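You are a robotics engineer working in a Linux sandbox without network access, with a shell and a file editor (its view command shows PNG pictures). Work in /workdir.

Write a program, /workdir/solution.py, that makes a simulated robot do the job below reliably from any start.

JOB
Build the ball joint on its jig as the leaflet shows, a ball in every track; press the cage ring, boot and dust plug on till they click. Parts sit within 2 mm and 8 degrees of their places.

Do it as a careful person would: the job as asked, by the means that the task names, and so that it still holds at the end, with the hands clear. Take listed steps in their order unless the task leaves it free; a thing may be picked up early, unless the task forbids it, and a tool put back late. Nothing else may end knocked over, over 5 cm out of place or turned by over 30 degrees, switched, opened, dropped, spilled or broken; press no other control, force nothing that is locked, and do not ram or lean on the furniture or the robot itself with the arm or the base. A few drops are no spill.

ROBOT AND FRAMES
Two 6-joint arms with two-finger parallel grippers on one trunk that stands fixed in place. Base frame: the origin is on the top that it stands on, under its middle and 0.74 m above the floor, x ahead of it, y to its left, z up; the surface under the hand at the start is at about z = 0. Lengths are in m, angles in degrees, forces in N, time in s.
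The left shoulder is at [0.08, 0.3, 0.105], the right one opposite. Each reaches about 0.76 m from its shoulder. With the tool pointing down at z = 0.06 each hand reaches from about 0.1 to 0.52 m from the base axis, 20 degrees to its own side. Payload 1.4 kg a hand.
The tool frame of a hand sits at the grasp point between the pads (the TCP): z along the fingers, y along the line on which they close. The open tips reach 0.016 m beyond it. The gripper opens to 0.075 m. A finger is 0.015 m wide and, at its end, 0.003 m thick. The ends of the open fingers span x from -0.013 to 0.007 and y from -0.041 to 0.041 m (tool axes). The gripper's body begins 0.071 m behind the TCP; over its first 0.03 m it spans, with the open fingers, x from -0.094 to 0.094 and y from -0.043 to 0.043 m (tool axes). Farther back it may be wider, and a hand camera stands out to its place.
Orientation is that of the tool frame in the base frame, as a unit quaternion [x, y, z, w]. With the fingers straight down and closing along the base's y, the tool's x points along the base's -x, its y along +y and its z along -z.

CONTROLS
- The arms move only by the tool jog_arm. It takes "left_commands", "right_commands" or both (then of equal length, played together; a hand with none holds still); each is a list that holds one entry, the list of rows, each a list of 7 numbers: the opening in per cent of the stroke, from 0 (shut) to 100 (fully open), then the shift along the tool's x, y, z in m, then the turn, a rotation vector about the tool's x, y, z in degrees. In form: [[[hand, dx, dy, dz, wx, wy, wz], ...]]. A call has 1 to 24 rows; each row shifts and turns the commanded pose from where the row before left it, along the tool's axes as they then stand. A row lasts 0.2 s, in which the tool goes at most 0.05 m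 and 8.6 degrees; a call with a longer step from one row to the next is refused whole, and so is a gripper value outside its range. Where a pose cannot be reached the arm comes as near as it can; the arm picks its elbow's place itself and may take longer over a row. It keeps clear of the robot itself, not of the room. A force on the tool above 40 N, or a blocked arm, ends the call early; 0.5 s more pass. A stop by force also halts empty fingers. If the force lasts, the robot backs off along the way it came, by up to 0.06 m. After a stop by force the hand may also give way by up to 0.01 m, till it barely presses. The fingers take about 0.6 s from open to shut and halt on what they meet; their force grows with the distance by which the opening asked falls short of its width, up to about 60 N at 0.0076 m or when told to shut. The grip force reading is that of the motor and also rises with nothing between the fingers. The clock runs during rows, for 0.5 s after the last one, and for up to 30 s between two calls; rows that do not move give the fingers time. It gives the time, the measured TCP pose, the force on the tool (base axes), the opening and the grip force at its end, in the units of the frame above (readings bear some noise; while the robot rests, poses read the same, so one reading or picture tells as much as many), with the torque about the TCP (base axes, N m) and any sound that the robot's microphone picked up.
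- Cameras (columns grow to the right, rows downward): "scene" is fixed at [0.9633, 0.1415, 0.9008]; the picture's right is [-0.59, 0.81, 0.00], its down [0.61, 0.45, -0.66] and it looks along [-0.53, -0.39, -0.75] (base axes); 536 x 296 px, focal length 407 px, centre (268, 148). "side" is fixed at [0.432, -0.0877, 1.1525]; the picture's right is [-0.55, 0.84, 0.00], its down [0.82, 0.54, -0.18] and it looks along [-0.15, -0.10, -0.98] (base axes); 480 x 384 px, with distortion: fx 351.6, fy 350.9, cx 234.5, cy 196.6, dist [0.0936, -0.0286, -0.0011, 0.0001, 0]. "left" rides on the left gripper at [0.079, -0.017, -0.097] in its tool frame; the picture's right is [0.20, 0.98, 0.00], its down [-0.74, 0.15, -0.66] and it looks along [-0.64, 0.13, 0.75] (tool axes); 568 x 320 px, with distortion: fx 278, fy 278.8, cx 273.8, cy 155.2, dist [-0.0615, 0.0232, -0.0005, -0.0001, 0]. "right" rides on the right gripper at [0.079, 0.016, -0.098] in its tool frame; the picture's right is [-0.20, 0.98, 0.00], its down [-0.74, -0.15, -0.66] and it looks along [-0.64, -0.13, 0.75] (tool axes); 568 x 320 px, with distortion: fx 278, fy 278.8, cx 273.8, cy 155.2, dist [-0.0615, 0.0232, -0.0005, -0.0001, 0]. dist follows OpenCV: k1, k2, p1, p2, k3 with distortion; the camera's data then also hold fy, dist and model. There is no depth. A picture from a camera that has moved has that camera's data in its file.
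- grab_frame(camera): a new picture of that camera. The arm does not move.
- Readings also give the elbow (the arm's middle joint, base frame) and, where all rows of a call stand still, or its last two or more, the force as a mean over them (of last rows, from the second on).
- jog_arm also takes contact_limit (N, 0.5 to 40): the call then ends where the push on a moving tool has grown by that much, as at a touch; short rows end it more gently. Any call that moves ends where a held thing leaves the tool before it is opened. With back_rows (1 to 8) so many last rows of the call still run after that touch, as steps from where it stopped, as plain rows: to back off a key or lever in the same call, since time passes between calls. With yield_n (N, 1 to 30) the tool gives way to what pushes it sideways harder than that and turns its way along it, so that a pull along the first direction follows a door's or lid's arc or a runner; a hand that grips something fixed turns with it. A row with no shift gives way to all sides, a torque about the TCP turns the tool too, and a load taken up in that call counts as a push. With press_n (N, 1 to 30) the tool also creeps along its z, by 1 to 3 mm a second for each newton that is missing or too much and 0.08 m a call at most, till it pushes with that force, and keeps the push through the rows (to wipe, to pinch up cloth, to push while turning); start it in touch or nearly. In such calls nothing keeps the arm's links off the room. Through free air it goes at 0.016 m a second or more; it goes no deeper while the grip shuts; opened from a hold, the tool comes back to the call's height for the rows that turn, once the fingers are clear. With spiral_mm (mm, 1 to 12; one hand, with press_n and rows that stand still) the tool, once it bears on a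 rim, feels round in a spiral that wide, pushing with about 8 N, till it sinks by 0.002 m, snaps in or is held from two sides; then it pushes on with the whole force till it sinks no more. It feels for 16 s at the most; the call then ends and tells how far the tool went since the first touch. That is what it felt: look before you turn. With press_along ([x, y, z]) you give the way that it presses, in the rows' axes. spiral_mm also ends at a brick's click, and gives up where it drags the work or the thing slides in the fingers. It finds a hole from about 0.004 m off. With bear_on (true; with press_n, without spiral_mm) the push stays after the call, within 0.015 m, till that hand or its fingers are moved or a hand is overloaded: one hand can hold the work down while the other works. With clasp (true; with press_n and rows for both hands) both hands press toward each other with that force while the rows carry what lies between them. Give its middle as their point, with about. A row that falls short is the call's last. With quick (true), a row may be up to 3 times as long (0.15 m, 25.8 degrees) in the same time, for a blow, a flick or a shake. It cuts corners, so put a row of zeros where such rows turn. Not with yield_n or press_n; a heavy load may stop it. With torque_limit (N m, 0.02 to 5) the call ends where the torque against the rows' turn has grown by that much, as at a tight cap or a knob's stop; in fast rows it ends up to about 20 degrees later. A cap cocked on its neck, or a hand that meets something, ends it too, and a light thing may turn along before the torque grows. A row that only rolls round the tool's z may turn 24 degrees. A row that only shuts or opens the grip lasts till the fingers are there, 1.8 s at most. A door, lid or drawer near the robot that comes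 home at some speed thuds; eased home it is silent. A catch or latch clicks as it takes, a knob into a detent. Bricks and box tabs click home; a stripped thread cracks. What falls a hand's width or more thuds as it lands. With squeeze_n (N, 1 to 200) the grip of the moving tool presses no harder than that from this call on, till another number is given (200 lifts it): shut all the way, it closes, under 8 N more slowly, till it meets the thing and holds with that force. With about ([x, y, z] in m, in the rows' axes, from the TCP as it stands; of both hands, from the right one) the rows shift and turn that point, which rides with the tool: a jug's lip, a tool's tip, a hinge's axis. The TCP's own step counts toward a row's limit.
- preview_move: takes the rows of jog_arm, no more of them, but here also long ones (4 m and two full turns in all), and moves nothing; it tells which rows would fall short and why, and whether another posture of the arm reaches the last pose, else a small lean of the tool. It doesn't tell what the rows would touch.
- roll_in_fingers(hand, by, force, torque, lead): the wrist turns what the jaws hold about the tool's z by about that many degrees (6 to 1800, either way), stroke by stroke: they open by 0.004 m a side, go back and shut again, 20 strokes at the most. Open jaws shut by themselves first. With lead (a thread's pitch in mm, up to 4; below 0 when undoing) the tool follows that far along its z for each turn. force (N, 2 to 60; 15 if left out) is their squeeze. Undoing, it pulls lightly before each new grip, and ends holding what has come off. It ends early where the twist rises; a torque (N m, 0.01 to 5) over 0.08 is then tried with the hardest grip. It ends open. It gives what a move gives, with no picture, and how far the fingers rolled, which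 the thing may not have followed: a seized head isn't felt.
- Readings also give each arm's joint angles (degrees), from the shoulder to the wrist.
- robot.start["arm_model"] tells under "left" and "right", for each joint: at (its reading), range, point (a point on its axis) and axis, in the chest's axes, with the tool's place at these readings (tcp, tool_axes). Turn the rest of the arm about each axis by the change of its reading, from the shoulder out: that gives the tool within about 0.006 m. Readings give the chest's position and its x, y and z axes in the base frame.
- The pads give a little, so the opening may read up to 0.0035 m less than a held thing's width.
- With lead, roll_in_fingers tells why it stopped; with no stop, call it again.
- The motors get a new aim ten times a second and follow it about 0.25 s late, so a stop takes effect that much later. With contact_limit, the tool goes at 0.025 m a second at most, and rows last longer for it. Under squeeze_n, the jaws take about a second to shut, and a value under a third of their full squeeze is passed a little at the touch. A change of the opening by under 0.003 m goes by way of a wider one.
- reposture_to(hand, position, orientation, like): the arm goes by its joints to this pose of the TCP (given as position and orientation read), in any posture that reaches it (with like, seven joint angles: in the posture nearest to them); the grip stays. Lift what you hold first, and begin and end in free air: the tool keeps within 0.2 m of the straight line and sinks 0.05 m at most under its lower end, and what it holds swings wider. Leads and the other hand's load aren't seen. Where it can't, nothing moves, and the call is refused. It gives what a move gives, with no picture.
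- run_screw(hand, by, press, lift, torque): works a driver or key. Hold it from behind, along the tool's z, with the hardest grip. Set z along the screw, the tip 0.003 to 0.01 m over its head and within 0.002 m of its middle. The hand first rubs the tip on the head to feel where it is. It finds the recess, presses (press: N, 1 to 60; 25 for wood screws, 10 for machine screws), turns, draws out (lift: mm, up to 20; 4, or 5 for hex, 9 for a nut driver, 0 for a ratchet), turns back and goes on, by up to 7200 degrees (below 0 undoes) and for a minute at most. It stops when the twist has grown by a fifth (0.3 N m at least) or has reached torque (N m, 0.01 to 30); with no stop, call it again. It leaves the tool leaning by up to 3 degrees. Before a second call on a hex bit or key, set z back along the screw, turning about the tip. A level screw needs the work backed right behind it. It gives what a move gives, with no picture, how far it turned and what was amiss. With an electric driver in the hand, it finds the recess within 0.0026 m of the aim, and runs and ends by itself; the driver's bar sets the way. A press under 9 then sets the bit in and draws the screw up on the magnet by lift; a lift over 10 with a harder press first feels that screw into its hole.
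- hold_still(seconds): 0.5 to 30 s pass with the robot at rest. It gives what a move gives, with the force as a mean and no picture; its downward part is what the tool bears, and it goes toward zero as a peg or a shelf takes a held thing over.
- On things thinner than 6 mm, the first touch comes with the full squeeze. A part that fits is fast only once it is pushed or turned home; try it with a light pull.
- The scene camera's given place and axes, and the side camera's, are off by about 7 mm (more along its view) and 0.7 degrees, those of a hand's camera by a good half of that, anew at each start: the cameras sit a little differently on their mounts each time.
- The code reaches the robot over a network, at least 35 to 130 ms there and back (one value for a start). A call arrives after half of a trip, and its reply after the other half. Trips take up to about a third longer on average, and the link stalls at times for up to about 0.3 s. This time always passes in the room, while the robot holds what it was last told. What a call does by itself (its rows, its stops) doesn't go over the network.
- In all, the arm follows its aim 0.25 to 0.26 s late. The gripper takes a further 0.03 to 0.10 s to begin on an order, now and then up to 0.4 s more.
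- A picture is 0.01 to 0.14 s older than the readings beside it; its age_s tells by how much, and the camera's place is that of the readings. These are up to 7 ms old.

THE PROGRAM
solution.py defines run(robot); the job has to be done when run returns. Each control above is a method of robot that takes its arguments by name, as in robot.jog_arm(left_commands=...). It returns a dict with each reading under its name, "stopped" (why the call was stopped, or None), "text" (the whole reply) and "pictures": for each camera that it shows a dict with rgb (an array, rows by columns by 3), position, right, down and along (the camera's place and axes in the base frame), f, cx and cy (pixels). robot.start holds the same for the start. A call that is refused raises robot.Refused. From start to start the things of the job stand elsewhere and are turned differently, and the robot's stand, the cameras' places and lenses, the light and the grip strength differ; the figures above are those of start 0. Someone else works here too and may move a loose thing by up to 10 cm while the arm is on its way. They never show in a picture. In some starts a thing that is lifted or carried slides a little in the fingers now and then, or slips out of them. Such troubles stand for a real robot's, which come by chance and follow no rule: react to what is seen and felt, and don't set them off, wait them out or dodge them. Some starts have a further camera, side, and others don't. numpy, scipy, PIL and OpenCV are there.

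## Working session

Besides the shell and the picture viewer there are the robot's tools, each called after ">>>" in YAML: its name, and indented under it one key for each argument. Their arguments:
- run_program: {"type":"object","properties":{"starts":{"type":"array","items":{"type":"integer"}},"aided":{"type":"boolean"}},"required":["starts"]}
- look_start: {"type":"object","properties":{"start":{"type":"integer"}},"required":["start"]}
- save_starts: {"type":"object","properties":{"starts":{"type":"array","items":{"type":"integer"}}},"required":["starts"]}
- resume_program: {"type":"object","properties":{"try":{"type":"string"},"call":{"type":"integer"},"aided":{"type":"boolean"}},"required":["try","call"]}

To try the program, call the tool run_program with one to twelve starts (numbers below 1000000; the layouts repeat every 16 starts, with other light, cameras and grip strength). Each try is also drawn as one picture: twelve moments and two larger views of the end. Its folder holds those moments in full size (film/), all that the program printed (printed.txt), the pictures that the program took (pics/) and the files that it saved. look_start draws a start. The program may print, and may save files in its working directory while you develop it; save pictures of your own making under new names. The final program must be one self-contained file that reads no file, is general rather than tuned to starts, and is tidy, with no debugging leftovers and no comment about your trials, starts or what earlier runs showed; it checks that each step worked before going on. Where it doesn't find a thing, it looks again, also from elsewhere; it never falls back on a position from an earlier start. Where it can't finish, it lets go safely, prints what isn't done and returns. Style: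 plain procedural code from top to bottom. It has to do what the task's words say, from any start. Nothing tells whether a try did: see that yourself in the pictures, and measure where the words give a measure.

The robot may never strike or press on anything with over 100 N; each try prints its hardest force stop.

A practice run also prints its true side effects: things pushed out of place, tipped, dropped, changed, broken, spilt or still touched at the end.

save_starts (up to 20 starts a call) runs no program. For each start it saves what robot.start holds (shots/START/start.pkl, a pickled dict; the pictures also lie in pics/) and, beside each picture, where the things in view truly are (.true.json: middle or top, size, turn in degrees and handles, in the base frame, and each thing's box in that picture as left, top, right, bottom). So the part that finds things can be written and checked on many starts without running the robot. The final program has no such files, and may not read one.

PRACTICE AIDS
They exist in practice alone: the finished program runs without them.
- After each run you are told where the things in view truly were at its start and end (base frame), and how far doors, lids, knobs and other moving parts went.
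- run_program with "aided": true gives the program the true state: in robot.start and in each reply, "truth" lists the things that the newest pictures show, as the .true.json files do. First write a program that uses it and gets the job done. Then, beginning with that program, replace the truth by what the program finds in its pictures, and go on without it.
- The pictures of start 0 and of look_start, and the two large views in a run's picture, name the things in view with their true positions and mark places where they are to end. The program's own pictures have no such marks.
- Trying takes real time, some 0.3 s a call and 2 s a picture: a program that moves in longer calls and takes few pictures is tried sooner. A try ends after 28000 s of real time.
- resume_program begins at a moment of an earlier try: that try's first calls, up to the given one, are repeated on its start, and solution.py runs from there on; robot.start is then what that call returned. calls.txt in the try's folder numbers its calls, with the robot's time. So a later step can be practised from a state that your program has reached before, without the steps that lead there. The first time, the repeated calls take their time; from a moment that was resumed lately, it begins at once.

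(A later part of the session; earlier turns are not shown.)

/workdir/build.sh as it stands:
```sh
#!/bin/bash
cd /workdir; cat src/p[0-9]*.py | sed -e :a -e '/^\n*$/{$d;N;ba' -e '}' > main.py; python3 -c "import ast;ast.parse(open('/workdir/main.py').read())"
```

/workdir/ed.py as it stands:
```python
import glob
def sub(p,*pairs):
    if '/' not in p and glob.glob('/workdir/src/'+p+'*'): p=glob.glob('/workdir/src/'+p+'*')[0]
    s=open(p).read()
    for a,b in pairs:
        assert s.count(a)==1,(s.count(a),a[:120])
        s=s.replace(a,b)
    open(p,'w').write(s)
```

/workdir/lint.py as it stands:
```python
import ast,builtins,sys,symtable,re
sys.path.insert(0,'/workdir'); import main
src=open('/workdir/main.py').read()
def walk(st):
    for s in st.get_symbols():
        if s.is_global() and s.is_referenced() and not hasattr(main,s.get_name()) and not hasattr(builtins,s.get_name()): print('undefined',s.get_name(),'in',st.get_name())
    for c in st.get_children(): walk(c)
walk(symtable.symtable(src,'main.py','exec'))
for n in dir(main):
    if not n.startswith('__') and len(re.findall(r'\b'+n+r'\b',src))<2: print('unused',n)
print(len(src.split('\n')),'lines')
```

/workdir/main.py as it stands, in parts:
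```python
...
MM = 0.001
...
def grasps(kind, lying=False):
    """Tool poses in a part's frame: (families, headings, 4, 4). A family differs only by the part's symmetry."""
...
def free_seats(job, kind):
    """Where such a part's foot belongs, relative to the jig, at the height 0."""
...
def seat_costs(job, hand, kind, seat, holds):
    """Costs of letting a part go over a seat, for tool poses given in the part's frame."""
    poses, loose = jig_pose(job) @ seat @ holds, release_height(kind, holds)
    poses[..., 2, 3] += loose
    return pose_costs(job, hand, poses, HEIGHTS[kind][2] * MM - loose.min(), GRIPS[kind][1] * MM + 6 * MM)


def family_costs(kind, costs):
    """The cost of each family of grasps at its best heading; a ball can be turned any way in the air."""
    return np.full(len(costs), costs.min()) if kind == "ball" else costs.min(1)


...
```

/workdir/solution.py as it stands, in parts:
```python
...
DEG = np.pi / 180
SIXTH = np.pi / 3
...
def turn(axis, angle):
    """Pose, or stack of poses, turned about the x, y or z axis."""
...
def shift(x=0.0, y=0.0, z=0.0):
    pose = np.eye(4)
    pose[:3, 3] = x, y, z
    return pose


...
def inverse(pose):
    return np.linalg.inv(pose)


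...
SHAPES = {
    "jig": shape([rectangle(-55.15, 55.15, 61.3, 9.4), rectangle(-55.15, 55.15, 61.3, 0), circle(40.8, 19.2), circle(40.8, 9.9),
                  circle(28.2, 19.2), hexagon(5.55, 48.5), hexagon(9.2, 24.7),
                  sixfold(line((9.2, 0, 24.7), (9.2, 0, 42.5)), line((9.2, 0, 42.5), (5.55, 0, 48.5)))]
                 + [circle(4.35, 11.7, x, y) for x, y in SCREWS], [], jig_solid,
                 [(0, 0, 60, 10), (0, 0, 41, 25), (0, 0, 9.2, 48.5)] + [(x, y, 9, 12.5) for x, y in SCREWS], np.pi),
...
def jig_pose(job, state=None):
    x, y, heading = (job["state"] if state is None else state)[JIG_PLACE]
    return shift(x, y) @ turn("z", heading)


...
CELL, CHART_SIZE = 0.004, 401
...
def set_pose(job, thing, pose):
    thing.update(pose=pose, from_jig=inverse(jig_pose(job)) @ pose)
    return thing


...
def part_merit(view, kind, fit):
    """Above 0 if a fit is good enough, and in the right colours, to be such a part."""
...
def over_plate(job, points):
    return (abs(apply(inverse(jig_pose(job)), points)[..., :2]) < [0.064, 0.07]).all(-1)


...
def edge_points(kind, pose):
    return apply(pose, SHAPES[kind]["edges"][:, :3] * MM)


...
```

```bash
cd /workdir; cat > /tmp/e.py <<'EOF'
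from ed import sub
sub('p10',('def seat_costs(job, hand, kind, seat, holds):','def seat_costs(job, hand, kind, seat, holds, skip=()):'),
('GRIPS[kind][1] * MM + 6 * MM)\n\n\ndef family','GRIPS[kind][1] * MM + 6 * MM, skip)\n\n\ndef family'),
('''def to_jig_costs(job, hand, kind):
    return np.min([family_costs(kind, seat_costs(job, hand, kind, seat, grasps(kind))) for seat in free_seats(job, kind)], 0)''',
'''def to_jig_costs(job, hand, thing):
    kind = thing["kind"]
    return np.min([family_costs(kind, seat_costs(job, hand, kind, seat, grasps(kind), [thing])) for seat in free_seats(job, kind)], 0)'''),
('to_jig_costs(job, hand, kind) for hand','to_jig_costs(job, hand, thing) for hand'))
EOF
PYTHONPATH=. python3 /tmp/e.py; ./build.sh; grep -n "to_jig_costs" main.py; grep -A40 "DROP outer" runs/030_start9/out.txt | grep -v " jig " | cut -c1-170 | head -32; echo; grep -A200 "DROP ball cage" runs/030_start3/out.txt | grep -v " jig \|observe\|fallen" | cut -c1-170 | head -50
```

```text
1785:def to_jig_costs(job, hand, thing):
1802:    onward = {hand: to_jig_costs(job, hand, thing) for hand in SIDE}
DROP outer race r 4 tilt 0 at [280.39 162.86  63.  ]
SNAP 47 drop outer race clock 221
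trying again: FAKE slip
the outer race is not in its place
49 #18 perched outer race 0.69 374 [296.02 157.71  22.11] y-17.0 t8.8 TRUE c [298. 161.  36.] d [-0.2  -4.18 -1.04] yaw -17.0 tilt 9
52 #20 perched outer race 0.72 324 [295.9  157.99  22.54] y-17.1 t8.9 TRUE c [298. 161.  36.] d [-0.35 -3.98 -0.61] yaw -17.0 tilt 9
56 #21 observe race165,443:0.10 b233,279:0.50 ring376,200:0.31 cage209,33:0.20 plug154,205:0.26 b315,36:0.25 b177,155:0.50 b306,-34:0.06 boot455,7:0.29 b133,27:0.50 b445,
63 #22 observe race165,443:0.10 b232,279:0.50 ring376,200:0.31 cage209,33:0.20 b318,36:0.50 b177,155:0.50 boot455,7:0.29 b133,27:0.50 b445,231:0.25 b179,-108:0.25 b408,-2
67 #23 observe race165,443:0.10 b233,279:0.50 ring376,200:0.31 cage209,33:0.20 b317,38:0.50 b177,156:0.50 boot455,7:0.29 b133,27:0.50 b445,231:0.25 b179,-108:0.25 b408,-2
76 #24 observe race165,443:0.10 b233,279:0.50 ring376,200:0.31 cage209,33:0.20 b318,37:0.50 b177,156:0.50 boot455,7:0.29 b133,27:0.50 b443,232:0.50 b179,-108:0.25 b408,-2
80 #25 fallen outer race 0.66 384 [293.7  157.59  23.41] y-17.3 t9.0 TRUE c [298. 161.  36.] d [-2.48 -4.28  0.25] yaw -17.0 tilt 9
80 #26 fallen outer race 0.35 124 [489.13 150.73  25.25] y15.8 t28.0 TRUE c [298. 161.  36.] d [197.22 -10.38   0.74] yaw -17.0 tilt 9
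80 #27 fallen outer race 0.18 272 [214.05 181.73  47.78] y18.2 t47.2 TRUE c [298. 161.  36.] d [-74.43  20.35  20.62] yaw -17.0 tilt 9
80 #28 observe race165,443:0.10 b233,279:0.50 ring376,200:0.31 cage209,33:0.20 b318,37:0.50 b175,156:0.50 boot455,7:0.29 b132,25:0.50 b442,231:0.50 b180,-105:0.47 b408,-2
84 #29 perched outer race 0.67 436 [293.81 158.8   21.96] y-17.2 t9.4 TRUE c [298. 161.  36.] d [-2.35 -3.27 -1.21] yaw -17.0 tilt 9
84 #30 observe race165,443:0.10 b233,279:0.50 ring376,200:0.31 cage209,33:0.20 b318,37:0.50 b175,157:0.50 boot455,7:0.29 b132,25:0.50 b442,230:0.50 b180,-105:0.47 b408,-2
88 #31 observe race165,443:0.10 b233,279:0.50 ring376,200:0.31 cage209,33:0.20 b318,35:0.50 b175,157:0.50 boot455,7:0.29 b132,25:0.50 b442,230:0.50 b180,-105:0.47 b408,-2
106 #37 observe race166,443:0.10 b233,273:0.50 ring376,198:0.31 cage207,33:0.20 b317,33:0.50 b174,157:0.50 boot452,5:0.29 b129,27:0.50 b442,228:0.50 b177,-107:0.50 b404,-
106 #38 observe race166,443:0.10 b233,273:0.50 ring376,198:0.31 cage207,33:0.20 b317,33:0.50 b173,157:0.50 boot452,5:0.29 b130,27:0.50 b442,228:0.50 b178,-105:0.50 b404,-
106 #39 observe race166,443:0.10 b233,275:0.50 ring376,198:0.31 cage207,33:0.20 b316,31:0.50 b175,154:0.50 boot452,5:0.29 b130,27:0.50 b442,228:0.50 b178,-105:0.50 plug15
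106 #40 observe race166,443:0.10 b232,275:0.50 ring376,198:0.31 cage207,33:0.20 b317,32:0.50 b175,154:0.50 boot452,5:0.29 b130,27:0.50 b442,228:0.50 b178,-105:0.50 plug15
106 #41 observe race166,443:0.10 b230,271:0.50 ring376,198:0.31 cage207,33:0.20 b317,32:0.50 b176,156:0.50 boot452,5:0.29 b130,27:0.50 b440,226:0.50 b178,-105:0.50 plug15
110 #42 observe race166,443:0.10 b230,271:0.50 ring376,198:0.31 cage207,33:0.20 b317,32:0.50 b176,156:0.50 boot452,5:0.29 b130,27:0.50 b440,226:0.50 b179,-107:0.50 plug15
114 #43 observe race166,443:0.10 b230,270:0.50 ring376,198:0.31 cage207,33:0.20 b317,31:0.50 b176,156:0.50 boot452,5:0.29 b130,27:0.50 b440,223:0.50 b179,-107:0.50 plug15
118 #44 observe race166,443:0.10 b231,271:0.50 ring376,198:0.31 cage207,33:0.20 b317,31:0.50 b176,156:0.50 boot452,5:0.29 b128,28:0.50 b440,223:0.50 b179,-107:0.50 plug15
122 #45 perched outer race 0.67 206 [289.97 157.12  18.71] y-16.9 t8.6 TRUE c [298. 161.  36.] d [-6.26 -4.7  -4.44] yaw -17.0 tilt 9
122 #46 observe race166,443:0.10 b231,271:0.50 ring376,198:0.31 cage207,33:0.20 b315,30:0.50 b176,156:0.50 boot452,5:0.29 b128,28:0.50 b440,223:0.50 b177,-107:0.50 plug15
126 #47 observe race166,443:0.10 b233,274:0.50 ring376,198:0.31 cage207,33:0.20 b315,30:0.50 b177,156:0.50 boot452,5:0.29 b131,27:0.50 b440,223:0.50 b177,-107:0.50 plug15
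130 #48 observe race166,443:0.10 b232,269:0.50 ring376,198:0.31 cage207,33:0.20 b315,30:0.50 b177,150:0.50 boot452,5:0.29 b131,27:0.50 b440,223:0.50 b177,-107:0.50 plug15
134 #49 observe race166,443:0.10 b232,269:0.50 ring376,198:0.31 cage207,33:0.20 b312,29:0.50 b176,152:0.50 boot452,5:0.29 b131,27:0.50 b438,222:0.50 b177,-106:0.50 plug15
138 #50 observe race166,443:0.10 b232,269:0.50 ring376,198:0.31 cage207,33:0.20 b312,29:0.50 b175,154:0.50 boot452,5:0.29 b130,27:0.50 b438,222:0.50 b177,-108:0.50 plug15
144 #51 perched outer race 0.61 360 [293.42 156.84  21.93] y-17.7 t9.0 TRUE c [298. 161.  36.] d [-2.75 -5.02 -1.23] yaw -17.0 tilt 9

DROP ball cage r 6 tilt 0 at [164.1  218.23  63.  ]
SNAP 116 drop ball cage clock 220
trying again: FAKE slip
the ball cage is not in its place
118 #51 perched ball cage 0.37 172 [162.45 224.54  25.75] y13.7 t11.7 TRUE c [175. 220.  47.] d [-13.25   6.28 -12.19] yaw 12.0 tilt 24
121 #53 perched ball cage 0.36 240 [161.25 209.07  46.91] y18.1 t10.9 TRUE c [175. 220.  47.] d [-15.29 -10.11   8.99] yaw 12.0 tilt 24
124 #55 perched ball cage 0.45 233 [160.21 220.61  38.46] y12.0 t15.3 TRUE c [175. 220.  47.] d [-14.98   3.04   0.38] yaw 12.0 tilt 24
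127 #57 perched ball cage 0.59 244 [161.39 220.12  39.58] y12.3 t23.9 TRUE c [175. 220.  47.] d [-14.44   3.77   1.03] yaw 12.0 tilt 24
154 #74 perched ball cage 0.13 236 [277.14 139.08   6.13] y-17.9 t6.4 TRUE c [175. 220.  47.] d [102.22 -79.88 -31.68] yaw 12.0 tilt 24
160 #79 perched ball cage 0.33 230 [270.7  139.96  -4.35] y-15.6 t7.5 TRUE c [175. 220.  47.] d [ 94.95 -79.1  -42.17] yaw 12.0 tilt 24
165 #84 perched ball cage 0.31 213 [269.97 136.73  -0.28] y-15.1 t0.5 TRUE c [175. 220.  47.] d [ 95.03 -83.2  -38.03] yaw 12.0 tilt 24
169 #89 perched ball cage 
173 #94 perched ball cage 0.53 124 [270.72 135.3  -10.77] y-19.1 t7.3 TRUE c [175. 220.  47.] d [ 95.2  -83.66 -48.59] yaw 12.0 tilt 24
177 #99 perched ball cage 0.58 262 [269.34 142.43  -8.43] y-15.7 t4.3 TRUE c [175. 220.  47.] d [ 94.84 -78.05 -46.21] yaw 12.0 tilt 24
182 #102 ball cage 0.53 191 [269.7  141.67  -2.49] y12.9 t4.9 TRUE c [175. 220.  47.] d [ 95.01 -79.07 -40.27] yaw 12.0 tilt 24
182 #103 perched ball cage 0.51 250 [270.02 140.85   0.22] y-18.3 t5.5 TRUE c [175. 220.  47.] d [ 95.03 -78.26 -37.57] yaw 12.0 tilt 24
182 #104 perched ball cage 0.07 172 [255.73 165.58  41.73] y24.4 t28.0 TRUE c [175. 220.  47.] d [ 79.8  -50.18   2.9 ] yaw 12.0 tilt 24
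trying again: the ball cage is not where it was seen
196 #117 perched ball cage 0.02 262 [296.48 321.59  24.08] y-24.2 t26.8 TRUE c [175. 220.  47.] d [124.11 104.83 -14.67] yaw 12.0 tilt 24
200 #122 perched ball cage 0.32 80 [294.79 326.9   22.68] y-17.5 t28.5 TRUE c [175. 220.  47.] d [123.4  109.44 -16.19] yaw 12.0 tilt 24
204 #127 perched ball cage 0.41 45 [297.44 321.41  26.41] y28.5 t34.3 TRUE c [175. 220.  47.] d [126.01 105.21 -12.94] yaw 12.0 tilt 24
204 #128 perched ball cage 
208 #133 perched ball cage 0.02 75 [299.42 320.44  20.47] y-22.3 t26.9 TRUE c [175. 220.  47.] d [127.73 103.   -18.28] yaw 12.0 tilt 24
208 #134 perched ball cage 
208 #135 perched ball cage 0.38 227 [267.55 140.07  -1.07] y19.3 t22.6 TRUE c [175. 220.  47.] d [ 91.48 -83.31 -39.53] yaw 12.0 tilt 24
213 #140 perched ball cage 
213 #141 perched ball cage 0.06 128 [377.07  14.37  20.3 ] y23.9 t25.3 TRUE c [175. 220.  47.] d [ 204.85 -208.44  -18.34] yaw 12.0 tilt 24
213 #142 perched ball cage 0.42 249 [267.57 141.37  -2.04] y16.2 t19.4 TRUE c [175. 220.  47.] d [ 91.33 -81.45 -40.31] yaw 12.0 tilt 24
217 #147 perched ball cage 
217 #148 perched ball cage 0.64 171 [376.4   19.13  17.33] y27.7 t25.9 TRUE c [175. 220.  47.] d [ 204.26 -203.71  -21.35] yaw 12.0 tilt 24
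221 #151 ball cage 0.06 227 [380.07  15.29  20.89] y12.3 t25.4 TRUE c [175. 220.  47.] d [ 207.93 -207.44  -17.76] yaw 12.0 tilt 24
221 #152 perched ball cage 
221 #153 perched ball cage 0.05 246 [379.34  16.2   21.87] y26.7 t24.5 TRUE c [175. 220.  47.] d [ 206.87 -206.69  -16.71] yaw 12.0 tilt 24
221 #154 perched ball cage 
221 #155 perched ball cage 
trying again: the ball cage is not where it was seen
234 #164 perched ball cage 
240 #169 perched ball cage 
244 #172 perched ball cage 0.07 111 [297.43 -85.56  19.68] y-11.3 t43.7 TRUE c [175. 220.  47.] d [ 126.58 -310.43  -20.63] yaw 12.0 tilt 24
244 #173 perched ball cage 0.30 228 [270.13 136.3    5.94] y-19.0 t22.3 TRUE c [175. 220.  47.] d [ 91.69 -83.04 -32.5 ] yaw 12.0 tilt 24
248 #178 perched ball cage 
248 #179 perched ball cage 
252 #181 perched ball cage 
252 #182 perched ball cage 0.38 252 [266.5  139.39   7.49] y-21.0 t24.5 TRUE c [175. 220.  47.] d [ 87.7  -80.14 -31.09] yaw 12.0 tilt 24
256 #187 perched ball cage 
256 #188 perched ball cage 0.43 176 [268.52 143.41   7.66] y-19.1 t16.9 TRUE c [175. 220.  47.] d [ 90.98 -75.71 -30.49] yaw 12.0 tilt 24
260 #193 perched ball cage 
260 #194 perched ball cage 0.36 246 [266.06 137.25   3.79] y-17.3 t19.5 TRUE c [175. 220.  47.] d [ 88.09 -81.92 -34.48] yaw 12.0 tilt 24
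260 #195 perched ball cage 0.11 188 [275.37 146.07  18.38] y2.1 t23.3 TRUE c [175. 220.  47.] d [103.26 -71.69 -20.13] yaw 12.0 tilt 24
264 #200 perched ball cage 
```

```bash
cd /workdir; grep -A900 "DROP inner" runs/030_start10/out.txt | grep -v " jig \|observe" | awk '($3=="fallen"||$3=="perched") && $6<0.38 {next} {print}' | cut -c1-170 | head -40
```

```text
DROP inner race r 112 tilt 70 at [263.58 -41.37  75.  ]
SNAP 246 drop inner race clock 233
trying again: FAKE slip
the inner race is not in its place
253 #100 fallen inner race 0.39 141 [ 345.83 -148.88   39.62] y7.6 t113.6 TRUE c [476.  -6.  23.] d [-114.88 -139.95    9.81] yaw 7.0 tilt 90
253 #102 fallen inner race 0.45 86 [360.4   78.55  18.82] y-3.0 t98.2 TRUE c [476.  -6.  23.] d [-99.    81.76  -6.61] yaw 7.0 tilt 90
259 #104 fallen inner race 0.52 90 [419.43  -7.12  22.07] y18.1 t24.7 TRUE c [476.  -6.  23.] d [-49.8   -3.22  14.52] yaw 7.0 tilt 90
259 #105 fallen inner race 0.45 98 [366.85  96.87  14.1 ] y1.1 t89.1 TRUE c [476.  -6.  23.] d [-94.32 111.18  -8.63] yaw 7.0 tilt 90
259 #106 fallen inner race 0.41 74 [ 221.31 -152.16   23.22] y3.5 t51.8 TRUE c [476.  -6.  23.] d [-267.78 -143.46   10.73] yaw 7.0 tilt 90
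274 #122 fallen inner race 0.39 148 [419.8  -48.76  46.4 ] y-25.3 t117.0 TRUE c [476.  -6.  23.] d [-41.47 -39.26  15.67] yaw 7.0 tilt 90
274 #123 fallen inner race 0.38 149 [339.59  40.57  53.67] y-9.4 t114.0 TRUE c [476.  -6.  23.] d [-120.93   47.78   23.74] yaw 7.0 tilt 90
283 #134 fallen inner race 0.41 159 [ 208.04 -155.33   34.03] y-11.2 t84.6 TRUE c [476.  -6.  23.] d [-251.04 -149.68   12.63] yaw 7.0 tilt 90
287 #143 fallen inner race 0.42 135 [ 92.94 -44.83  29.95] y8.8 t27.1 TRUE c [476.  -6.  23.] d [-389.93  -35.26   22.07] yaw 7.0 tilt 90
295 #157 fallen inner race 0.43 179 [368.03  25.95  -3.89] y2.1 t19.2 TRUE c [476.  -6.  23.] d [-105.05   36.72  -10.84] yaw 7.0 tilt 90
295 #158 fallen inner race 0.39 175 [420.79 -77.92  20.25] y-1.7 t22.9 TRUE c [476.  -6.  23.] d [-48.86 -70.07  12.91] yaw 7.0 tilt 90
303 #176 fallen inner race 0.49 91 [406.98  57.6   28.14] y20.8 t50.9 TRUE c [476.  -6.  23.] d [-76.22  52.54  15.85] yaw 7.0 tilt 90
307 #181 perched inner race 0.40 33 [ 206.88 -147.32   32.41] y-29.6 t88.8 TRUE c [476.  -6.  23.] d [-252.13 -141.85    9.76] yaw 7.0 tilt 90
307 #184 fallen inner race 0.39 120 [441.32 -32.75  33.04] y2.2 t112.8 TRUE c [476.  -6.  23.] d [-25.86 -13.8    3.46] yaw 7.0 tilt 90
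307 #185 fallen inner race 0.41 118 [372.25  90.52  20.42] y19.7 t100.7 TRUE c [476.  -6.  23.] d [-87.74  91.76  -5.74] yaw 7.0 tilt 90
311 #189 perched inner race 0.38 108 [ 224.23 -142.97   22.4 ] y10.3 t53.6 TRUE c [476.  -6.  23.] d [-264.74 -132.6     9.49] yaw 7.0 tilt 90
311 #193 fallen inner race 0.48 108 [ 228.28 -126.13   15.9 ] y20.1 t78.1 TRUE c [476.  -6.  23.] d [-247.43 -136.76   -3.6 ] yaw 7.0 tilt 90
315 #204 fallen inner race 0.40 137 [255.2  -10.95  29.48] y25.8 t115.6 TRUE c [476.  -6.  23.] d [-222.53   10.29   -0.85] yaw 7.0 tilt 90
323 #226 fallen inner race 0.39 189 [326.6  -90.94  24.68] y-25.7 t28.7 TRUE c [476.  -6.  23.] d [-143.34  -90.4    16.59] yaw 7.0 tilt 90
323 #227 fallen inner race 0.47 125 [382.87  98.98  20.57] y-20.4 t119.2 TRUE c [476.  -6.  23.] d [-78.32 103.96 -10.72] yaw 7.0 tilt 90
327 #231 perched inner race 0.71 73 [ 210.22 -157.91   35.63] y-26.6 t88.8 TRUE c [476.  -6.  23.] d [-248.78 -152.28   12.98] yaw 7.0 tilt 90
332 #234 inner race 0.33 155 [ 193.18 -161.04   30.49] y7.3 t93.9 TRUE c [476.  -6.  23.] d [-265.86 -155.41    6.32] yaw 7.0 tilt 90
trying again: the inner race is not where it was seen
349 #258 fallen inner race 0.38 141 [420.14 -29.16  43.48] y28.7 t116.8 TRUE c [476.  -6.  23.] d [-42.91 -15.25  12.82] yaw 7.0 tilt 90
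349 #259 fallen inner race 0.40 141 [235.36  39.3   61.34] y-25.0 t119.1 TRUE c [476.  -6.  23.] d [-255.5    45.75   30.08] yaw 7.0 tilt 90
357 #266 fallen inner race 0.39 142 [419.01 -11.28  53.85] y-11.5 t118.6 TRUE c [476.  -6.  23.] d [-44.81 -13.91  22.71] yaw 7.0 tilt 90
357 #267 fallen inner race 0.38 190 [377.58  83.87  26.81] y16.1 t46.4 TRUE c [476.  -6.  23.] d [-110.21   86.36   15.54] yaw 7.0 tilt 90
361 #270 fallen inner race 0.49 96 [ 211.1  -183.82   27.4 ] y-7.1 t47.7 TRUE c [476.  -6.  23.] d [-264.52 -165.25   15.84] yaw 7.0 tilt 90
365 #275 fallen inner race 0.41 149 [ 216.29 -234.35   23.99] y-29.4 t40.6 TRUE c [476.  -6.  23.] d [-260.17 -217.3    13.9 ] yaw 7.0 tilt 90
369 #281 fallen inner race 0.44 176 [ 266.68 -233.11   30.75] y-14.5 t40.1 TRUE c [476.  -6.  23.] d [-208.88 -216.16   20.75] yaw 7.0 tilt 90
374 #288 fallen inner race 0.39 179 [ 77.82 -73.77  30.04] y7.6 t25.5 TRUE c [476.  -6.  23.] d [-402.58  -61.92   22.39] yaw 7.0 tilt 90
379 #295 fallen inner race 0.47 141 [ 267.9  -205.74   18.66] y7.9 t86.6 TRUE c [476.  -6.  23.] d [-207.72 -182.78   -3.32] yaw 7.0 tilt 90
389 #311 fallen inner race 0.43 184 [332.9  -45.4   11.98] y-14.2 t17.5 TRUE c [476.  -6.  23.] d [-140.1   -43.54    5.2 ] yaw 7.0 tilt 90
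389 #312 fallen inner race 0.40 138 [423.72  29.55  37.03] y-27.9 t108.2 TRUE c [476.  -6.  23.] d [-42.87  22.43   8.72] yaw 7.0 tilt 90
395 #320 fallen inner race 0.62 60 [ 218.6  -198.54   15.06] y22.1 t28.5 TRUE c [476.  -6.  23.] d [-257.51 -200.64    7.  ] yaw 7.0 tilt 90
399 #329 fallen inner race 0.39 177 [ 251.03 -302.8    19.98] y-1.2 t94.1 TRUE c [476.  -6.  23.] d [-208.03 -296.14   -4.24] yaw 7.0 tilt 90
```

```bash
cd /workdir; cat > /tmp/e.py <<'EOF'
from ed import sub
sub('p09',('x, y = np.meshgrid(*[np.arange(-0.25, 0.25, CELL)] * 2)','x, y = np.meshgrid(*[np.arange(-0.36, 0.36, CELL)] * 2)'),
('over_plate(job, grid), 1, 0.5)','over_plate(job, grid), 1, 0.4)'),
('np.exp(-(np.hypot(x, y) / 0.25) ** 2)','np.exp(-(np.hypot(x, y) / (0.25 + 0.02 * job["searches"])) ** 2)'),
('''def enter_fallen(job, view, lost):''','''def is_fallen_part(job, view, kind, fit):
    """Whether a fit is good, rests on enough of the part's edges, and has it lying on something."""
    if part_merit(view, kind, fit) <= 0 or fit["points"] < 0.2 * len(SHAPES[kind]["edges"]):
        return False
    return over_plate(job, fit["pose"][:3, 3]) or -8 * MM < edge_points(kind, fit["pose"])[:, 2].min() < 16 * MM


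def enter_fallen(job, view, lost):'''),
('''        if part_merit(view, kind, fit) > 0 and fit["points"] > 0.2 * len(SHAPES[kind]["edges"]):
            for ball''','''        if is_fallen_part(job, view, kind, fit):
            for ball'''),
('''        if part_merit(view, kind, fit) > 0 and fit["points"] > 0.2 * len(SHAPES[kind]["edges"]):
            lost''','''        if is_fallen_part(job, view, kind, fit):
            lost'''),
('''    if thing["kind"] != "ball":
        job["lost"] = {"kind": thing["kind"], "from_jig": inverse(jig_pose(job)) @ thing["pose"], "glimpses": []}''',
'''    if thing["kind"] != "ball":
        job["lost"] = {"kind": thing["kind"], "from_jig": thing.get("lost at", inverse(jig_pose(job)) @ thing["pose"]), "glimpses": []}'''),
('''set_pose(job, dict(part, score=fit["score"]), fit["pose"]))
            return
    for pixel''','''set_pose(job, {**part, "score": fit["score"], "lost at": lost["from_jig"]}, fit["pose"]))
            return
    for pixel'''))
sub('p11',('''    thing.update(place="hand",''','''    thing.pop("lost at", None)
    thing.update(place="hand",'''))
sub('p12',('''turn("x", 12 * DEG) @ turn("z", -a) for a in np.arange(6) * SIXTH]''','''turn("x", tilt * DEG) @ turn("z", -a) for tilt in (12, 24) for a in np.arange(6) * SIXTH]'''),
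('''seats[0] @ shift(z=sits), []''','''seats[0] @ shift(z=sits), job["lost"]["glimpses"]'''))
EOF
PYTHONPATH=. python3 /tmp/e.py; ./build.sh; python3 lint.py; cp tmp/sol_drop.py solution.py
```

```text
undefined x in top
undefined y in top
undefined rim in top
2488 lines
```

>>> run_program:
  starts: [3,7,9,10,2,4,6,8]
  aided: true

```text
start 3: the program ran to its end; ended at 640 s after 545 calls; force stops 0; side effects: none; picture: runs/032_start3/film.png
truly, at the start (base frame, m): outer race middle [0.121, 0.047, 0.013], turned 48.0 degrees; ball cage middle [-0.064, 0.092, 0.009], turned -119.0 degrees; inner race middle [0.051, 0.144, 0.017], turned -156.0 degrees; steel ball middle [0.493, 0.284, 0.008], turned 49.0 degrees; steel ball middle [0.187, 0.352, 0.008], turned 60.0 degrees; steel ball middle [0.433, 0.264, 0.008], turned 171.0 degrees; steel ball middle [0.269, 0.28, 0.008], turned 63.0 degrees; steel ball middle [0.491, 0.385, 0.008], turned -134.0 degrees; steel ball middle [0.334, 0.2, 0.008], turned 139.0 degrees; cage ring middle [0.284, 0.138, 0.006], turned -86.0 degrees; rubber boot middle [0.224, 0.442, 0.035], turned -84.0 degrees; dust plug middle [0.119, 0.389, 0.015], turned -60.0 degrees; ball holder middle [0.355, 0.373, 0.005], turned 45.0 degrees; stepped jaw middle [0.461, 0.485, 0.012], turned 49.0 degrees; stepped jaw middle [0.418, 0.527, 0.012], turned 39.0 degrees; stepped jaw middle [0.378, 0.567, 0.012], turned 48.0 degrees
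truly, at the end (base frame, m): outer race middle [0.175, 0.221, 0.033], turned -75.0 degrees; ball cage middle [0.175, 0.221, 0.034], turned 105.0 degrees; inner race middle [0.175, 0.222, 0.042], turned -76.0 degrees; steel ball middle [0.493, 0.284, 0.008], turned 49.0 degrees; steel ball middle [0.143, 0.306, 0.008], turned -161.0 degrees; steel ball middle [0.433, 0.264, 0.008], turned 171.0 degrees; steel ball middle [0.167, 0.367, 0.008], turned -142.0 degrees; steel ball middle [0.491, 0.385, 0.008], turned -134.0 degrees; steel ball middle [0.334, 0.2, 0.008], turned 139.0 degrees; cage ring middle [0.175, 0.221, 0.05], turned -58.0 degrees; rubber boot middle [0.175, 0.221, 0.074], turned -142.0 degrees; dust plug middle [0.174, 0.222, 0.114], turned 118.0 degrees; leaflet middle [0.014, 0.514, 0.133], turned 50.0 degrees; ball holder middle [0.356, 0.375, 0.005], turned 42.0 degrees; stepped jaw middle [0.378, 0.567, 0.012], turned 48.0 degrees; stepped jaw middle [0.418, 0.527, 0.012], turned 39.0 degrees
DONE

start 7: the program ran to its end; ended at 614 s after 485 calls; force stops 0; side effects: none; picture: runs/032_start7/film.png
truly, at the start (base frame, m): outer race middle [0.258, 0.452, 0.013], turned -5.0 degrees; ball cage middle [0.38, 0.516, 0.009], turned -9.0 degrees; inner race middle [0.404, 0.344, 0.017], turned 54.0 degrees; steel ball middle [0.449, 0.264, 0.008], turned -4.0 degrees; steel ball middle [0.418, 0.208, 0.008], turned 44.0 degrees; steel ball middle [0.138, 0.19, 0.008], turned -116.0 degrees; steel ball middle [0.191, 0.128, 0.008], turned -89.0 degrees; steel ball middle [0.257, 0.369, 0.008], turned 18.0 degrees; steel ball middle [0.146, -0.018, 0.008], turned 13.0 degrees; cage ring middle [0.13, 0.103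, 0.006], turned 173.0 degrees; rubber boot middle [0.411, 0.018, 0.035], turned 155.0 degrees; dust plug middle [0.165, 0.242, 0.015], turned -37.0 degrees; stepped jaw middle [0.383, -0.119, 0.012], turned -87.0 degrees; stepped jaw middle [0.327, -0.119, 0.012], turned -96.0 degrees; leaflet middle [0.617, -0.4, 0.133], turned -90.0 degrees; leaflet middle [0.596, 0.145, 0.133], turned -93.0 degrees
truly, at the end (base frame, m): outer race middle [0.283, 0.27, 0.033], turned 30.0 degrees; ball cage middle [0.283, 0.27, 0.034], turned -91.0 degrees; inner race middle [0.283, 0.27, 0.042], turned 30.0 degrees; steel ball middle [0.449, 0.264, 0.008], turned -4.0 degrees; steel ball middle [0.418, 0.208, 0.008], turned 44.0 degrees; steel ball middle [0.138, 0.19, 0.008], turned -116.0 degrees; steel ball middle [0.191, 0.128, 0.008], turned -89.0 degrees; steel ball middle [0.257, 0.369, 0.008], turned 18.0 degrees; steel ball middle [0.146, -0.018, 0.008], turned 13.0 degrees; cage ring middle [0.283, 0.27, 0.05], turned -158.0 degrees; rubber boot middle [0.33, 0.4, 0.035], turned 125.0 degrees; dust plug middle [0.165, 0.242, 0.015], turned -37.0 degrees; ball holder middle [0.263, 0.035, 0.005], turned -90.0 degrees; setting ring middle [0.266, -0.57, 0.013], turned 180.0 degrees; probe cradle middle [0.353, -0.552, 0.018], turned -95.0 degrees; gauge probe middle [0.293, -0.684, 0.018], turned -90.0 degrees
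93, in approach
    thing, (hand, grasp, spot) = choose_thing(job, kind, aside)
                                 ~~~~~~~~~~~~^^^^^^^^^^^^^^^^^^
  File "/workdir/main.py", line 1987, in choose_thing
    raise Trouble("no %s was found within reach" % kind)
main.Trouble: no boot was found within reach

start 9: the program ran to its end; ended at 645 s after 576 calls; force stops 0; side effects: none; picture: runs/032_start9/film.png
truly, at the start (base frame, m): outer race middle [0.353, 0.367, 0.013], turned 141.0 degrees; ball cage middle [0.211, 0.038, 0.009], turned 168.0 degrees; inner race middle [0.165, 0.448, 0.017], turned -77.0 degrees; steel ball middle [0.133, 0.03, 0.008], turned 136.0 degrees; steel ball middle [0.322, 0.036, 0.008], turned 42.0 degrees; steel ball middle [0.233, 0.282, 0.008], turned 93.0 degrees; steel ball middle [0.183, -0.106, 0.008], turned 89.0 degrees; steel ball middle [0.45, 0.237, 0.008], turned 177.0 degrees; steel ball middle [0.178, 0.16, 0.008], turned 72.0 degrees; cage ring middle [0.377, 0.204, 0.006], turned -33.0 degrees; rubber boot middle [0.456, 0.011, 0.035], turned -78.0 degrees; dust plug middle [0.155, 0.209, 0.015], turned -74.0 degrees; stepped jaw middle [0.383, -0.219, 0.012], turned -87.0 degrees; stepped jaw middle [0.327, -0.219, 0.012], turned -96.0 degrees; stepped jaw middle [0.267, -0.219, 0.012], turned -86.0 degrees; leaflet middle [0.629, 0.141, 0.133], turned -91.0 degrees
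truly, at the end (base frame, m): outer race middle [0.283, 0.171, 0.037], turned -68.0 degrees; ball cage middle [0.283, 0.171, 0.034], turned 82.0 degrees; inner race middle [0.283, 0.17, 0.042], turned 90.0 degrees; steel ball middle [0.133, 0.03, 0.008], turned 136.0 degrees; steel ball middle [0.322, 0.036, 0.008], turned 42.0 degrees; steel ball middle [0.233, 0.282, 0.008], turned 93.0 degrees; steel ball middle [0.183, -0.106, 0.008], turned 89.0 degrees; steel ball middle [0.45, 0.237, 0.008], turned 177.0 degrees; steel ball middle [0.178, 0.16, 0.008], turned 72.0 degrees; cage ring middle [0.283, 0.171, 0.051], turned -103.0 degrees; rubber boot middle [0.283, 0.173, 0.078], turned -57.0 degrees; dust plug middle [0.283, 0.175, 0.117], turned -95.0 degrees; stepped jaw middle [0.383, -0.219, 0.012], turned -87.0 degrees; stepped jaw middle [0.327, -0.219, 0.012], turned -96.0 degrees; stepped jaw middle [0.267, -0.219, 0.012], turned -86.0 degrees; roller middle [0.128, 0.612, 0.016], turned -90.0 degrees
DONE

start 10: the program ran to its end; ended at 1191 s after 1001 calls; force stops 0; side effects: bj ring is still touched; picture: runs/032_start10/film.png
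truly, at the start (base frame, m): outer race middle [0.118, 0.072, 0.013], turned -47.0 degrees; ball cage middle [0.387, 0.195, 0.009], turned 6.0 degrees; inner race middle [0.199, 0.203, 0.017], turned -150.0 degrees; steel ball middle [0.228, -0.255, 0.008], turned 176.0 degrees; steel ball middle [0.521, -0.24, 0.008], turned -145.0 degrees; steel ball middle [0.105, -0.055, 0.008], turned -165.0 degrees; steel ball middle [0.481, -0.268, 0.008], turned 83.0 degrees; steel ball middle [0.298, 0.183, 0.008], turned -136.0 degrees; steel ball middle [0.26, 0.175, 0.008], turned 93.0 degrees; cage ring middle [0.409, 0.104, 0.006], turned 34.0 degrees; rubber boot middle [0.415, -0.153, 0.035], turned -1.0 degrees; dust plug middle [0.211, 0.331, 0.015], turned 68.0 degrees; stepped jaw middle [0.383, -0.319, 0.012], turned -87.0 degrees; stepped jaw middle [0.327, -0.319, 0.012], turned -96.0 degrees; stepped jaw middle [0.267, -0.319, 0.012], turned -86.0 degrees; ball holder middle [0.263, -0.165, 0.005], turned -90.0 degrees
truly, at the end (base frame, m): outer race middle [0.283, 0.07, 0.033], turned -30.0 degrees; ball cage middle [0.283, 0.07, 0.034], turned 150.0 degrees; inner race middle [0.283, 0.07, 0.042], turned 91.0 degrees; steel ball middle [0.228, -0.255, 0.008], turned 176.0 degrees; steel ball middle [0.105, -0.055, 0.008], turned -165.0 degrees; steel ball middle [0.481, -0.268, 0.008], turned 83.0 degrees; steel ball middle [0.298, 0.183, 0.008], turned -136.0 degrees; steel ball middle [0.26, 0.175, 0.008], turned 93.0 degrees; cage ring middle [0.28, 0.072, 0.077], turned 90.0 degrees; rubber boot middle [0.416, -0.155, 0.035], turned -1.0 degrees; dust plug middle [0.211, 0.331, 0.015], turned 68.0 degrees; stepped jaw middle [0.267, -0.319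, 0.012], turned -86.0 degrees; ball holder middle [0.263, -0.165, 0.005], turned -90.0 degrees; stepped jaw middle [0.383, -0.319, 0.012], turned -87.0 degrees; leaflet middle [0.613, 0.017, 0.133], turned -86.0 degrees; setting ring middle [0.266, -0.77, 0.013], turned 180.0 degrees
, in wrap_run
    try: body(job)
         ~~~~^^^^^
  File "solution.py", line 29, in body
    try: fit_part(job,kind)
         ~~~~~~~~^^^^^^^^^^
  File "/workdir/main.py", line 2431, in fit_part
    raise Trouble("the %s could not be fitted" % kind)
main.Trouble: the cage ring could not be fitted

start 2: the program ran to its end; ended at 824 s after 510 calls; force stops 0; side effects: none; picture: runs/032_start2/film.png
truly, at the start (base frame, m): outer race middle [0.179, 0.531, 0.013], turned 73.0 degrees; ball cage middle [0.16, 0.213, 0.009], turned -130.0 degrees; inner race middle [0.411, 0.57, 0.017], turned 141.0 degrees; steel ball middle [0.288, 0.12, 0.008], turned 92.0 degrees; steel ball middle [0.344, 0.342, 0.008], turned 113.0 degrees; steel ball middle [0.425, -0.1, 0.008], turned -112.0 degrees; steel ball middle [0.167, 0.084, 0.008], turned -171.0 degrees; steel ball middle [0.556, 0.029, 0.008], turned 111.0 degrees; steel ball middle [0.238, 0.299, 0.018], turned 31.0 degrees; cage ring middle [0.369, 0.136, 0.006], turned -82.0 degrees; rubber boot middle [0.393, 0.028, 0.035], turned -180.0 degrees; dust plug middle [0.136, 0.403, 0.015], turned -168.0 degrees; leaflet middle [0.569, 0.285, 0.133], turned -85.0 degrees; stepped jaw middle [0.383, -0.119, 0.012], turned -87.0 degrees; stepped jaw middle [0.327, -0.119, 0.012], turned -96.0 degrees; leaflet middle [0.617, -0.4, 0.133], turned -90.0 degrees
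truly, at the end (base frame, m): outer race middle [0.283, 0.27, 0.033], turned -90.0 degrees; ball cage middle [0.283, 0.27, 0.034], turned -151.0 degrees; inner race middle [0.322, 0.152, 0.017], turned 21.0 degrees; steel ball middle [0.288, 0.12, 0.008], turned 92.0 degrees; steel ball middle [0.363, 0.369, 0.008], turned 131.0 degrees; steel ball middle [0.425, -0.1, 0.008], turned -112.0 degrees; steel ball middle [0.167, 0.084, 0.008], turned -171.0 degrees; steel ball middle [0.556, 0.029, 0.008], turned 111.0 degrees; steel ball middle [0.305, 0.417, 0.008], turned -58.0 degrees; cage ring middle [0.374, 0.128, 0.006], turned -74.0 degrees; rubber boot middle [0.393, 0.028, 0.035], turned -180.0 degrees; dust plug middle [0.136, 0.403, 0.015], turned -168.0 degrees; leaflet middle [0.569, 0.285, 0.133], turned -85.0 degrees; setting ring middle [0.266, -0.57, 0.013], turned 180.0 degrees; probe cradle middle [0.353, -0.552, 0.018], turned -95.0 degrees; probe cradle middle [0.408, -0.552, 0.018], turned -87.0 degrees
 approach
    thing, (hand, grasp, spot) = choose_thing(job, kind, aside)
                                 ~~~~~~~~~~~~^^^^^^^^^^^^^^^^^^
  File "/workdir/main.py", line 1987, in choose_thing
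    raise Trouble("no %s was found within reach" % kind)
main.Trouble: no inner race was found within reach

start 4: the program ran to its end; ended at 604 s after 389 calls; force stops 0; side effects: none; picture: runs/032_start4/film.png
truly, at the start (base frame, m): outer race middle [0.098, -0.084, 0.013], turned -90.0 degrees; ball cage middle [0.139, 0.101, 0.009], turned 56.0 degrees; inner race middle [0.239, 0.03, 0.017], turned -27.0 degrees; steel ball middle [0.338, -0.2, 0.008], turned -160.0 degrees; steel ball middle [0.261, -0.231, 0.008], turned 9.0 degrees; steel ball middle [0.325, 0.013, 0.008], turned 35.0 degrees; steel ball middle [0.252, -0.145, 0.018], turned -10.0 degrees; steel ball middle [0.329, -0.041, 0.008], turned -176.0 degrees; steel ball middle [0.149, -0.269, 0.008], turned -2.0 degrees; cage ring middle [0.127, -0.207, 0.006], turned 52.0 degrees; rubber boot middle [0.457, -0.146, 0.035], turned -43.0 degrees; dust plug middle [-0.012, 0.099, 0.015], turned 140.0 degrees; ball holder middle [0.373, -0.284, 0.005], turned -45.0 degrees; stepped jaw middle [0.485, -0.39, 0.012], turned -41.0 degrees; stepped jaw middle [0.527, -0.347, 0.012], turned -51.0 degrees; stepped jaw middle [0.567, -0.308, 0.012], turned -42.0 degrees
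truly, at the end (base frame, m): outer race middle [0.221, -0.104, 0.033], turned -105.0 degrees; ball cage middle [0.205, -0.268, 0.009], turned -118.0 degrees; inner race middle [0.239, 0.03, 0.017], turned -27.0 degrees; steel ball middle [0.338, -0.2, 0.008], turned -160.0 degrees; steel ball middle [0.246, -0.379, 0.008], turned 56.0 degrees; steel ball middle [0.325, 0.013, 0.008], turned 35.0 degrees; steel ball middle [0.122, 0.002, 0.008], turned -70.0 degrees; steel ball middle [0.329, -0.041, 0.008], turned -176.0 degrees; steel ball middle [0.149, -0.269, 0.008], turned -2.0 degrees; cage ring middle [0.127, -0.207, 0.006], turned 52.0 degrees; rubber boot middle [0.457, -0.146, 0.035], turned -43.0 degrees; dust plug middle [-0.012, 0.099, 0.015], turned 140.0 degrees; ball holder middle [0.373, -0.284, 0.005], turned -45.0 degrees; stepped jaw middle [0.485, -0.39, 0.012], turned -41.0 degrees; leaflet middle [-0.179, 0.599, 0.133], turned -45.0 degrees; roller middle [-0.201, 0.099, 0.016], turned -45.0 degrees
n approach
    thing, (hand, grasp, spot) = choose_thing(job, kind, aside)
                                 ~~~~~~~~~~~~^^^^^^^^^^^^^^^^^^
  File "/workdir/main.py", line 1987, in choose_thing
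    raise Trouble("no %s was found within reach" % kind)
main.Trouble: no ball cage was found within reach

start 6: the program ran to its end; ended at 860 s after 669 calls; force stops 0; side effects: none; picture: runs/032_start6/film.png
truly, at the start (base frame, m): outer race middle [0.22, 0.473, 0.013], turned 157.0 degrees; ball cage middle [0.429, 0.049, 0.009], turned 180.0 degrees; inner race middle [0.176, 0.129, 0.017], turned -66.0 degrees; steel ball middle [0.306, 0.12, 0.018], turned 99.0 degrees; steel ball middle [0.231, 0.188, 0.018], turned 39.0 degrees; steel ball middle [0.411, -0.165, 0.008], turned -121.0 degrees; steel ball middle [0.118, 0.128, 0.008], turned 133.0 degrees; steel ball middle [0.33, 0.2, 0.018], turned -14.0 degrees; steel ball middle [0.382, 0.108, 0.008], turned -16.0 degrees; cage ring middle [0.406, 0.164, 0.006], turned -88.0 degrees; rubber boot middle [0.323, 0.036, 0.035], turned 180.0 degrees; dust plug middle [0.316, 0.402, 0.015], turned -179.0 degrees; stepped jaw middle [0.383, -0.219, 0.012], turned -87.0 degrees; stepped jaw middle [0.327, -0.219, 0.012], turned -96.0 degrees; stepped jaw middle [0.267, -0.219, 0.012], turned -86.0 degrees; leaflet middle [0.59, 0.073, 0.133], turned -90.0 degrees
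truly, at the end (base frame, m): outer race middle [0.283, 0.17, 0.033], turned -30.0 degrees; ball cage middle [0.283, 0.17, 0.034], turned 89.0 degrees; inner race middle [0.283, 0.17, 0.042], turned -150.0 degrees; steel ball middle [0.223, 0.049, 0.008], turned 70.0 degrees; steel ball middle [0.371, 0.289, 0.008], turned 52.0 degrees; steel ball middle [0.411, -0.165, 0.008], turned -121.0 degrees; steel ball middle [0.131, 0.133, 0.008], turned 90.0 degrees; steel ball middle [0.34, 0.35, 0.008], turned -120.0 degrees; steel ball middle [0.382, 0.108, 0.008], turned -16.0 degrees; cage ring middle [0.283, 0.17, 0.05], turned -131.0 degrees; rubber boot middle [0.283, 0.17, 0.074], turned 151.0 degrees; dust plug middle [0.116, 0.118, 0.013], turned 60.0 degrees; setting ring middle [0.266, -0.67, 0.013], turned 180.0 degrees; ball holder middle [0.263, -0.065, 0.005], turned -90.0 degrees; stepped jaw middle [0.267, -0.219, 0.012], turned -86.0 degrees; probe cradle middle [0.353, -0.652, 0.018], turned -95.0 degrees
n approach
    thing, (hand, grasp, spot) = choose_thing(job, kind, aside)
                                 ~~~~~~~~~~~~^^^^^^^^^^^^^^^^^^
  File "/workdir/main.py", line 1987, in choose_thing
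    raise Trouble("no %s was found within reach" % kind)
main.Trouble: no dust plug was found within reach

start 8: the program ran to its end; ended at 1154 s after 993 calls; force stops 0; side effects: bj ring is still touched; picture: runs/032_start8/film.png
truly, at the start (base frame, m): outer race middle [0.383, -0.222, 0.013], turned 5.0 degrees; ball cage middle [0.339, 0.08, 0.009], turned 68.0 degrees; inner race middle [0.124, 0.037, 0.017], turned -96.0 degrees; steel ball middle [0.192, 0.144, 0.008], turned 162.0 degrees; steel ball middle [0.575, -0.237, 0.008], turned 51.0 degrees; steel ball middle [0.483, -0.097, 0.008], turned -9.0 degrees; steel ball middle [0.472, 0.0, 0.008], turned 78.0 degrees; steel ball middle [0.639, -0.027, 0.008], turned 162.0 degrees; steel ball middle [0.43, 0.007, 0.008], turned 80.0 degrees; cage ring middle [0.197, -0.128, 0.006], turned 165.0 degrees; rubber boot middle [0.548, 0.096, 0.035], turned -135.0 degrees; dust plug middle [0.231, -0.039, 0.015], turned -112.0 degrees; leaflet middle [0.463, 0.321, 0.133], turned -9.0 degrees; ball holder middle [0.565, -0.037, 0.005], turned 0.0 degrees; stepped jaw middle [0.719, 0.083, 0.012], turned 3.0 degrees; stepped jaw middle [0.719, 0.027, 0.012], turned -6.0 degrees
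truly, at the end (base frame, m): outer race middle [0.33, -0.017, 0.033], turned 0.0 degrees; ball cage middle [0.329, -0.017, 0.034], turned 62.0 degrees; inner race middle [0.33, -0.017, 0.042], turned 60.0 degrees; steel ball middle [0.192, 0.144, 0.008], turned 162.0 degrees; steel ball middle [0.575, -0.237, 0.008], turned 51.0 degrees; steel ball middle [0.744, -0.202, 0.008], turned -19.0 degrees; steel ball middle [0.472, 0.0, 0.008], turned 78.0 degrees; steel ball middle [0.43, 0.007, 0.008], turned 80.0 degrees; cage ring middle [0.327, -0.015, 0.078], turned -13.0 degrees; rubber boot middle [0.548, 0.096, 0.035], turned -135.0 degrees; dust plug middle [0.231, -0.039, 0.015], turned -112.0 degrees; ball holder middle [0.565, -0.037, 0.005], turned 0.0 degrees; leaflet middle [0.463, 0.321, 0.133], turned -9.0 degrees; stepped jaw middle [0.719, -0.033, 0.012], turned 4.0 degrees; stepped jaw middle [0.719, 0.027, 0.012], turned -6.0 degrees; stepped jaw middle [0.719, 0.083, 0.012], turned 3.0 degrees
, in wrap_run
    try: body(job)
         ~~~~^^^^^
  File "solution.py", line 29, in body
    try: fit_part(job,kind)
         ~~~~~~~~^^^^^^^^^^
  File "/workdir/main.py", line 2431, in fit_part
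    raise Trouble("the %s could not be fitted" % kind)
main.Trouble: the cage ring could not be fitted
```

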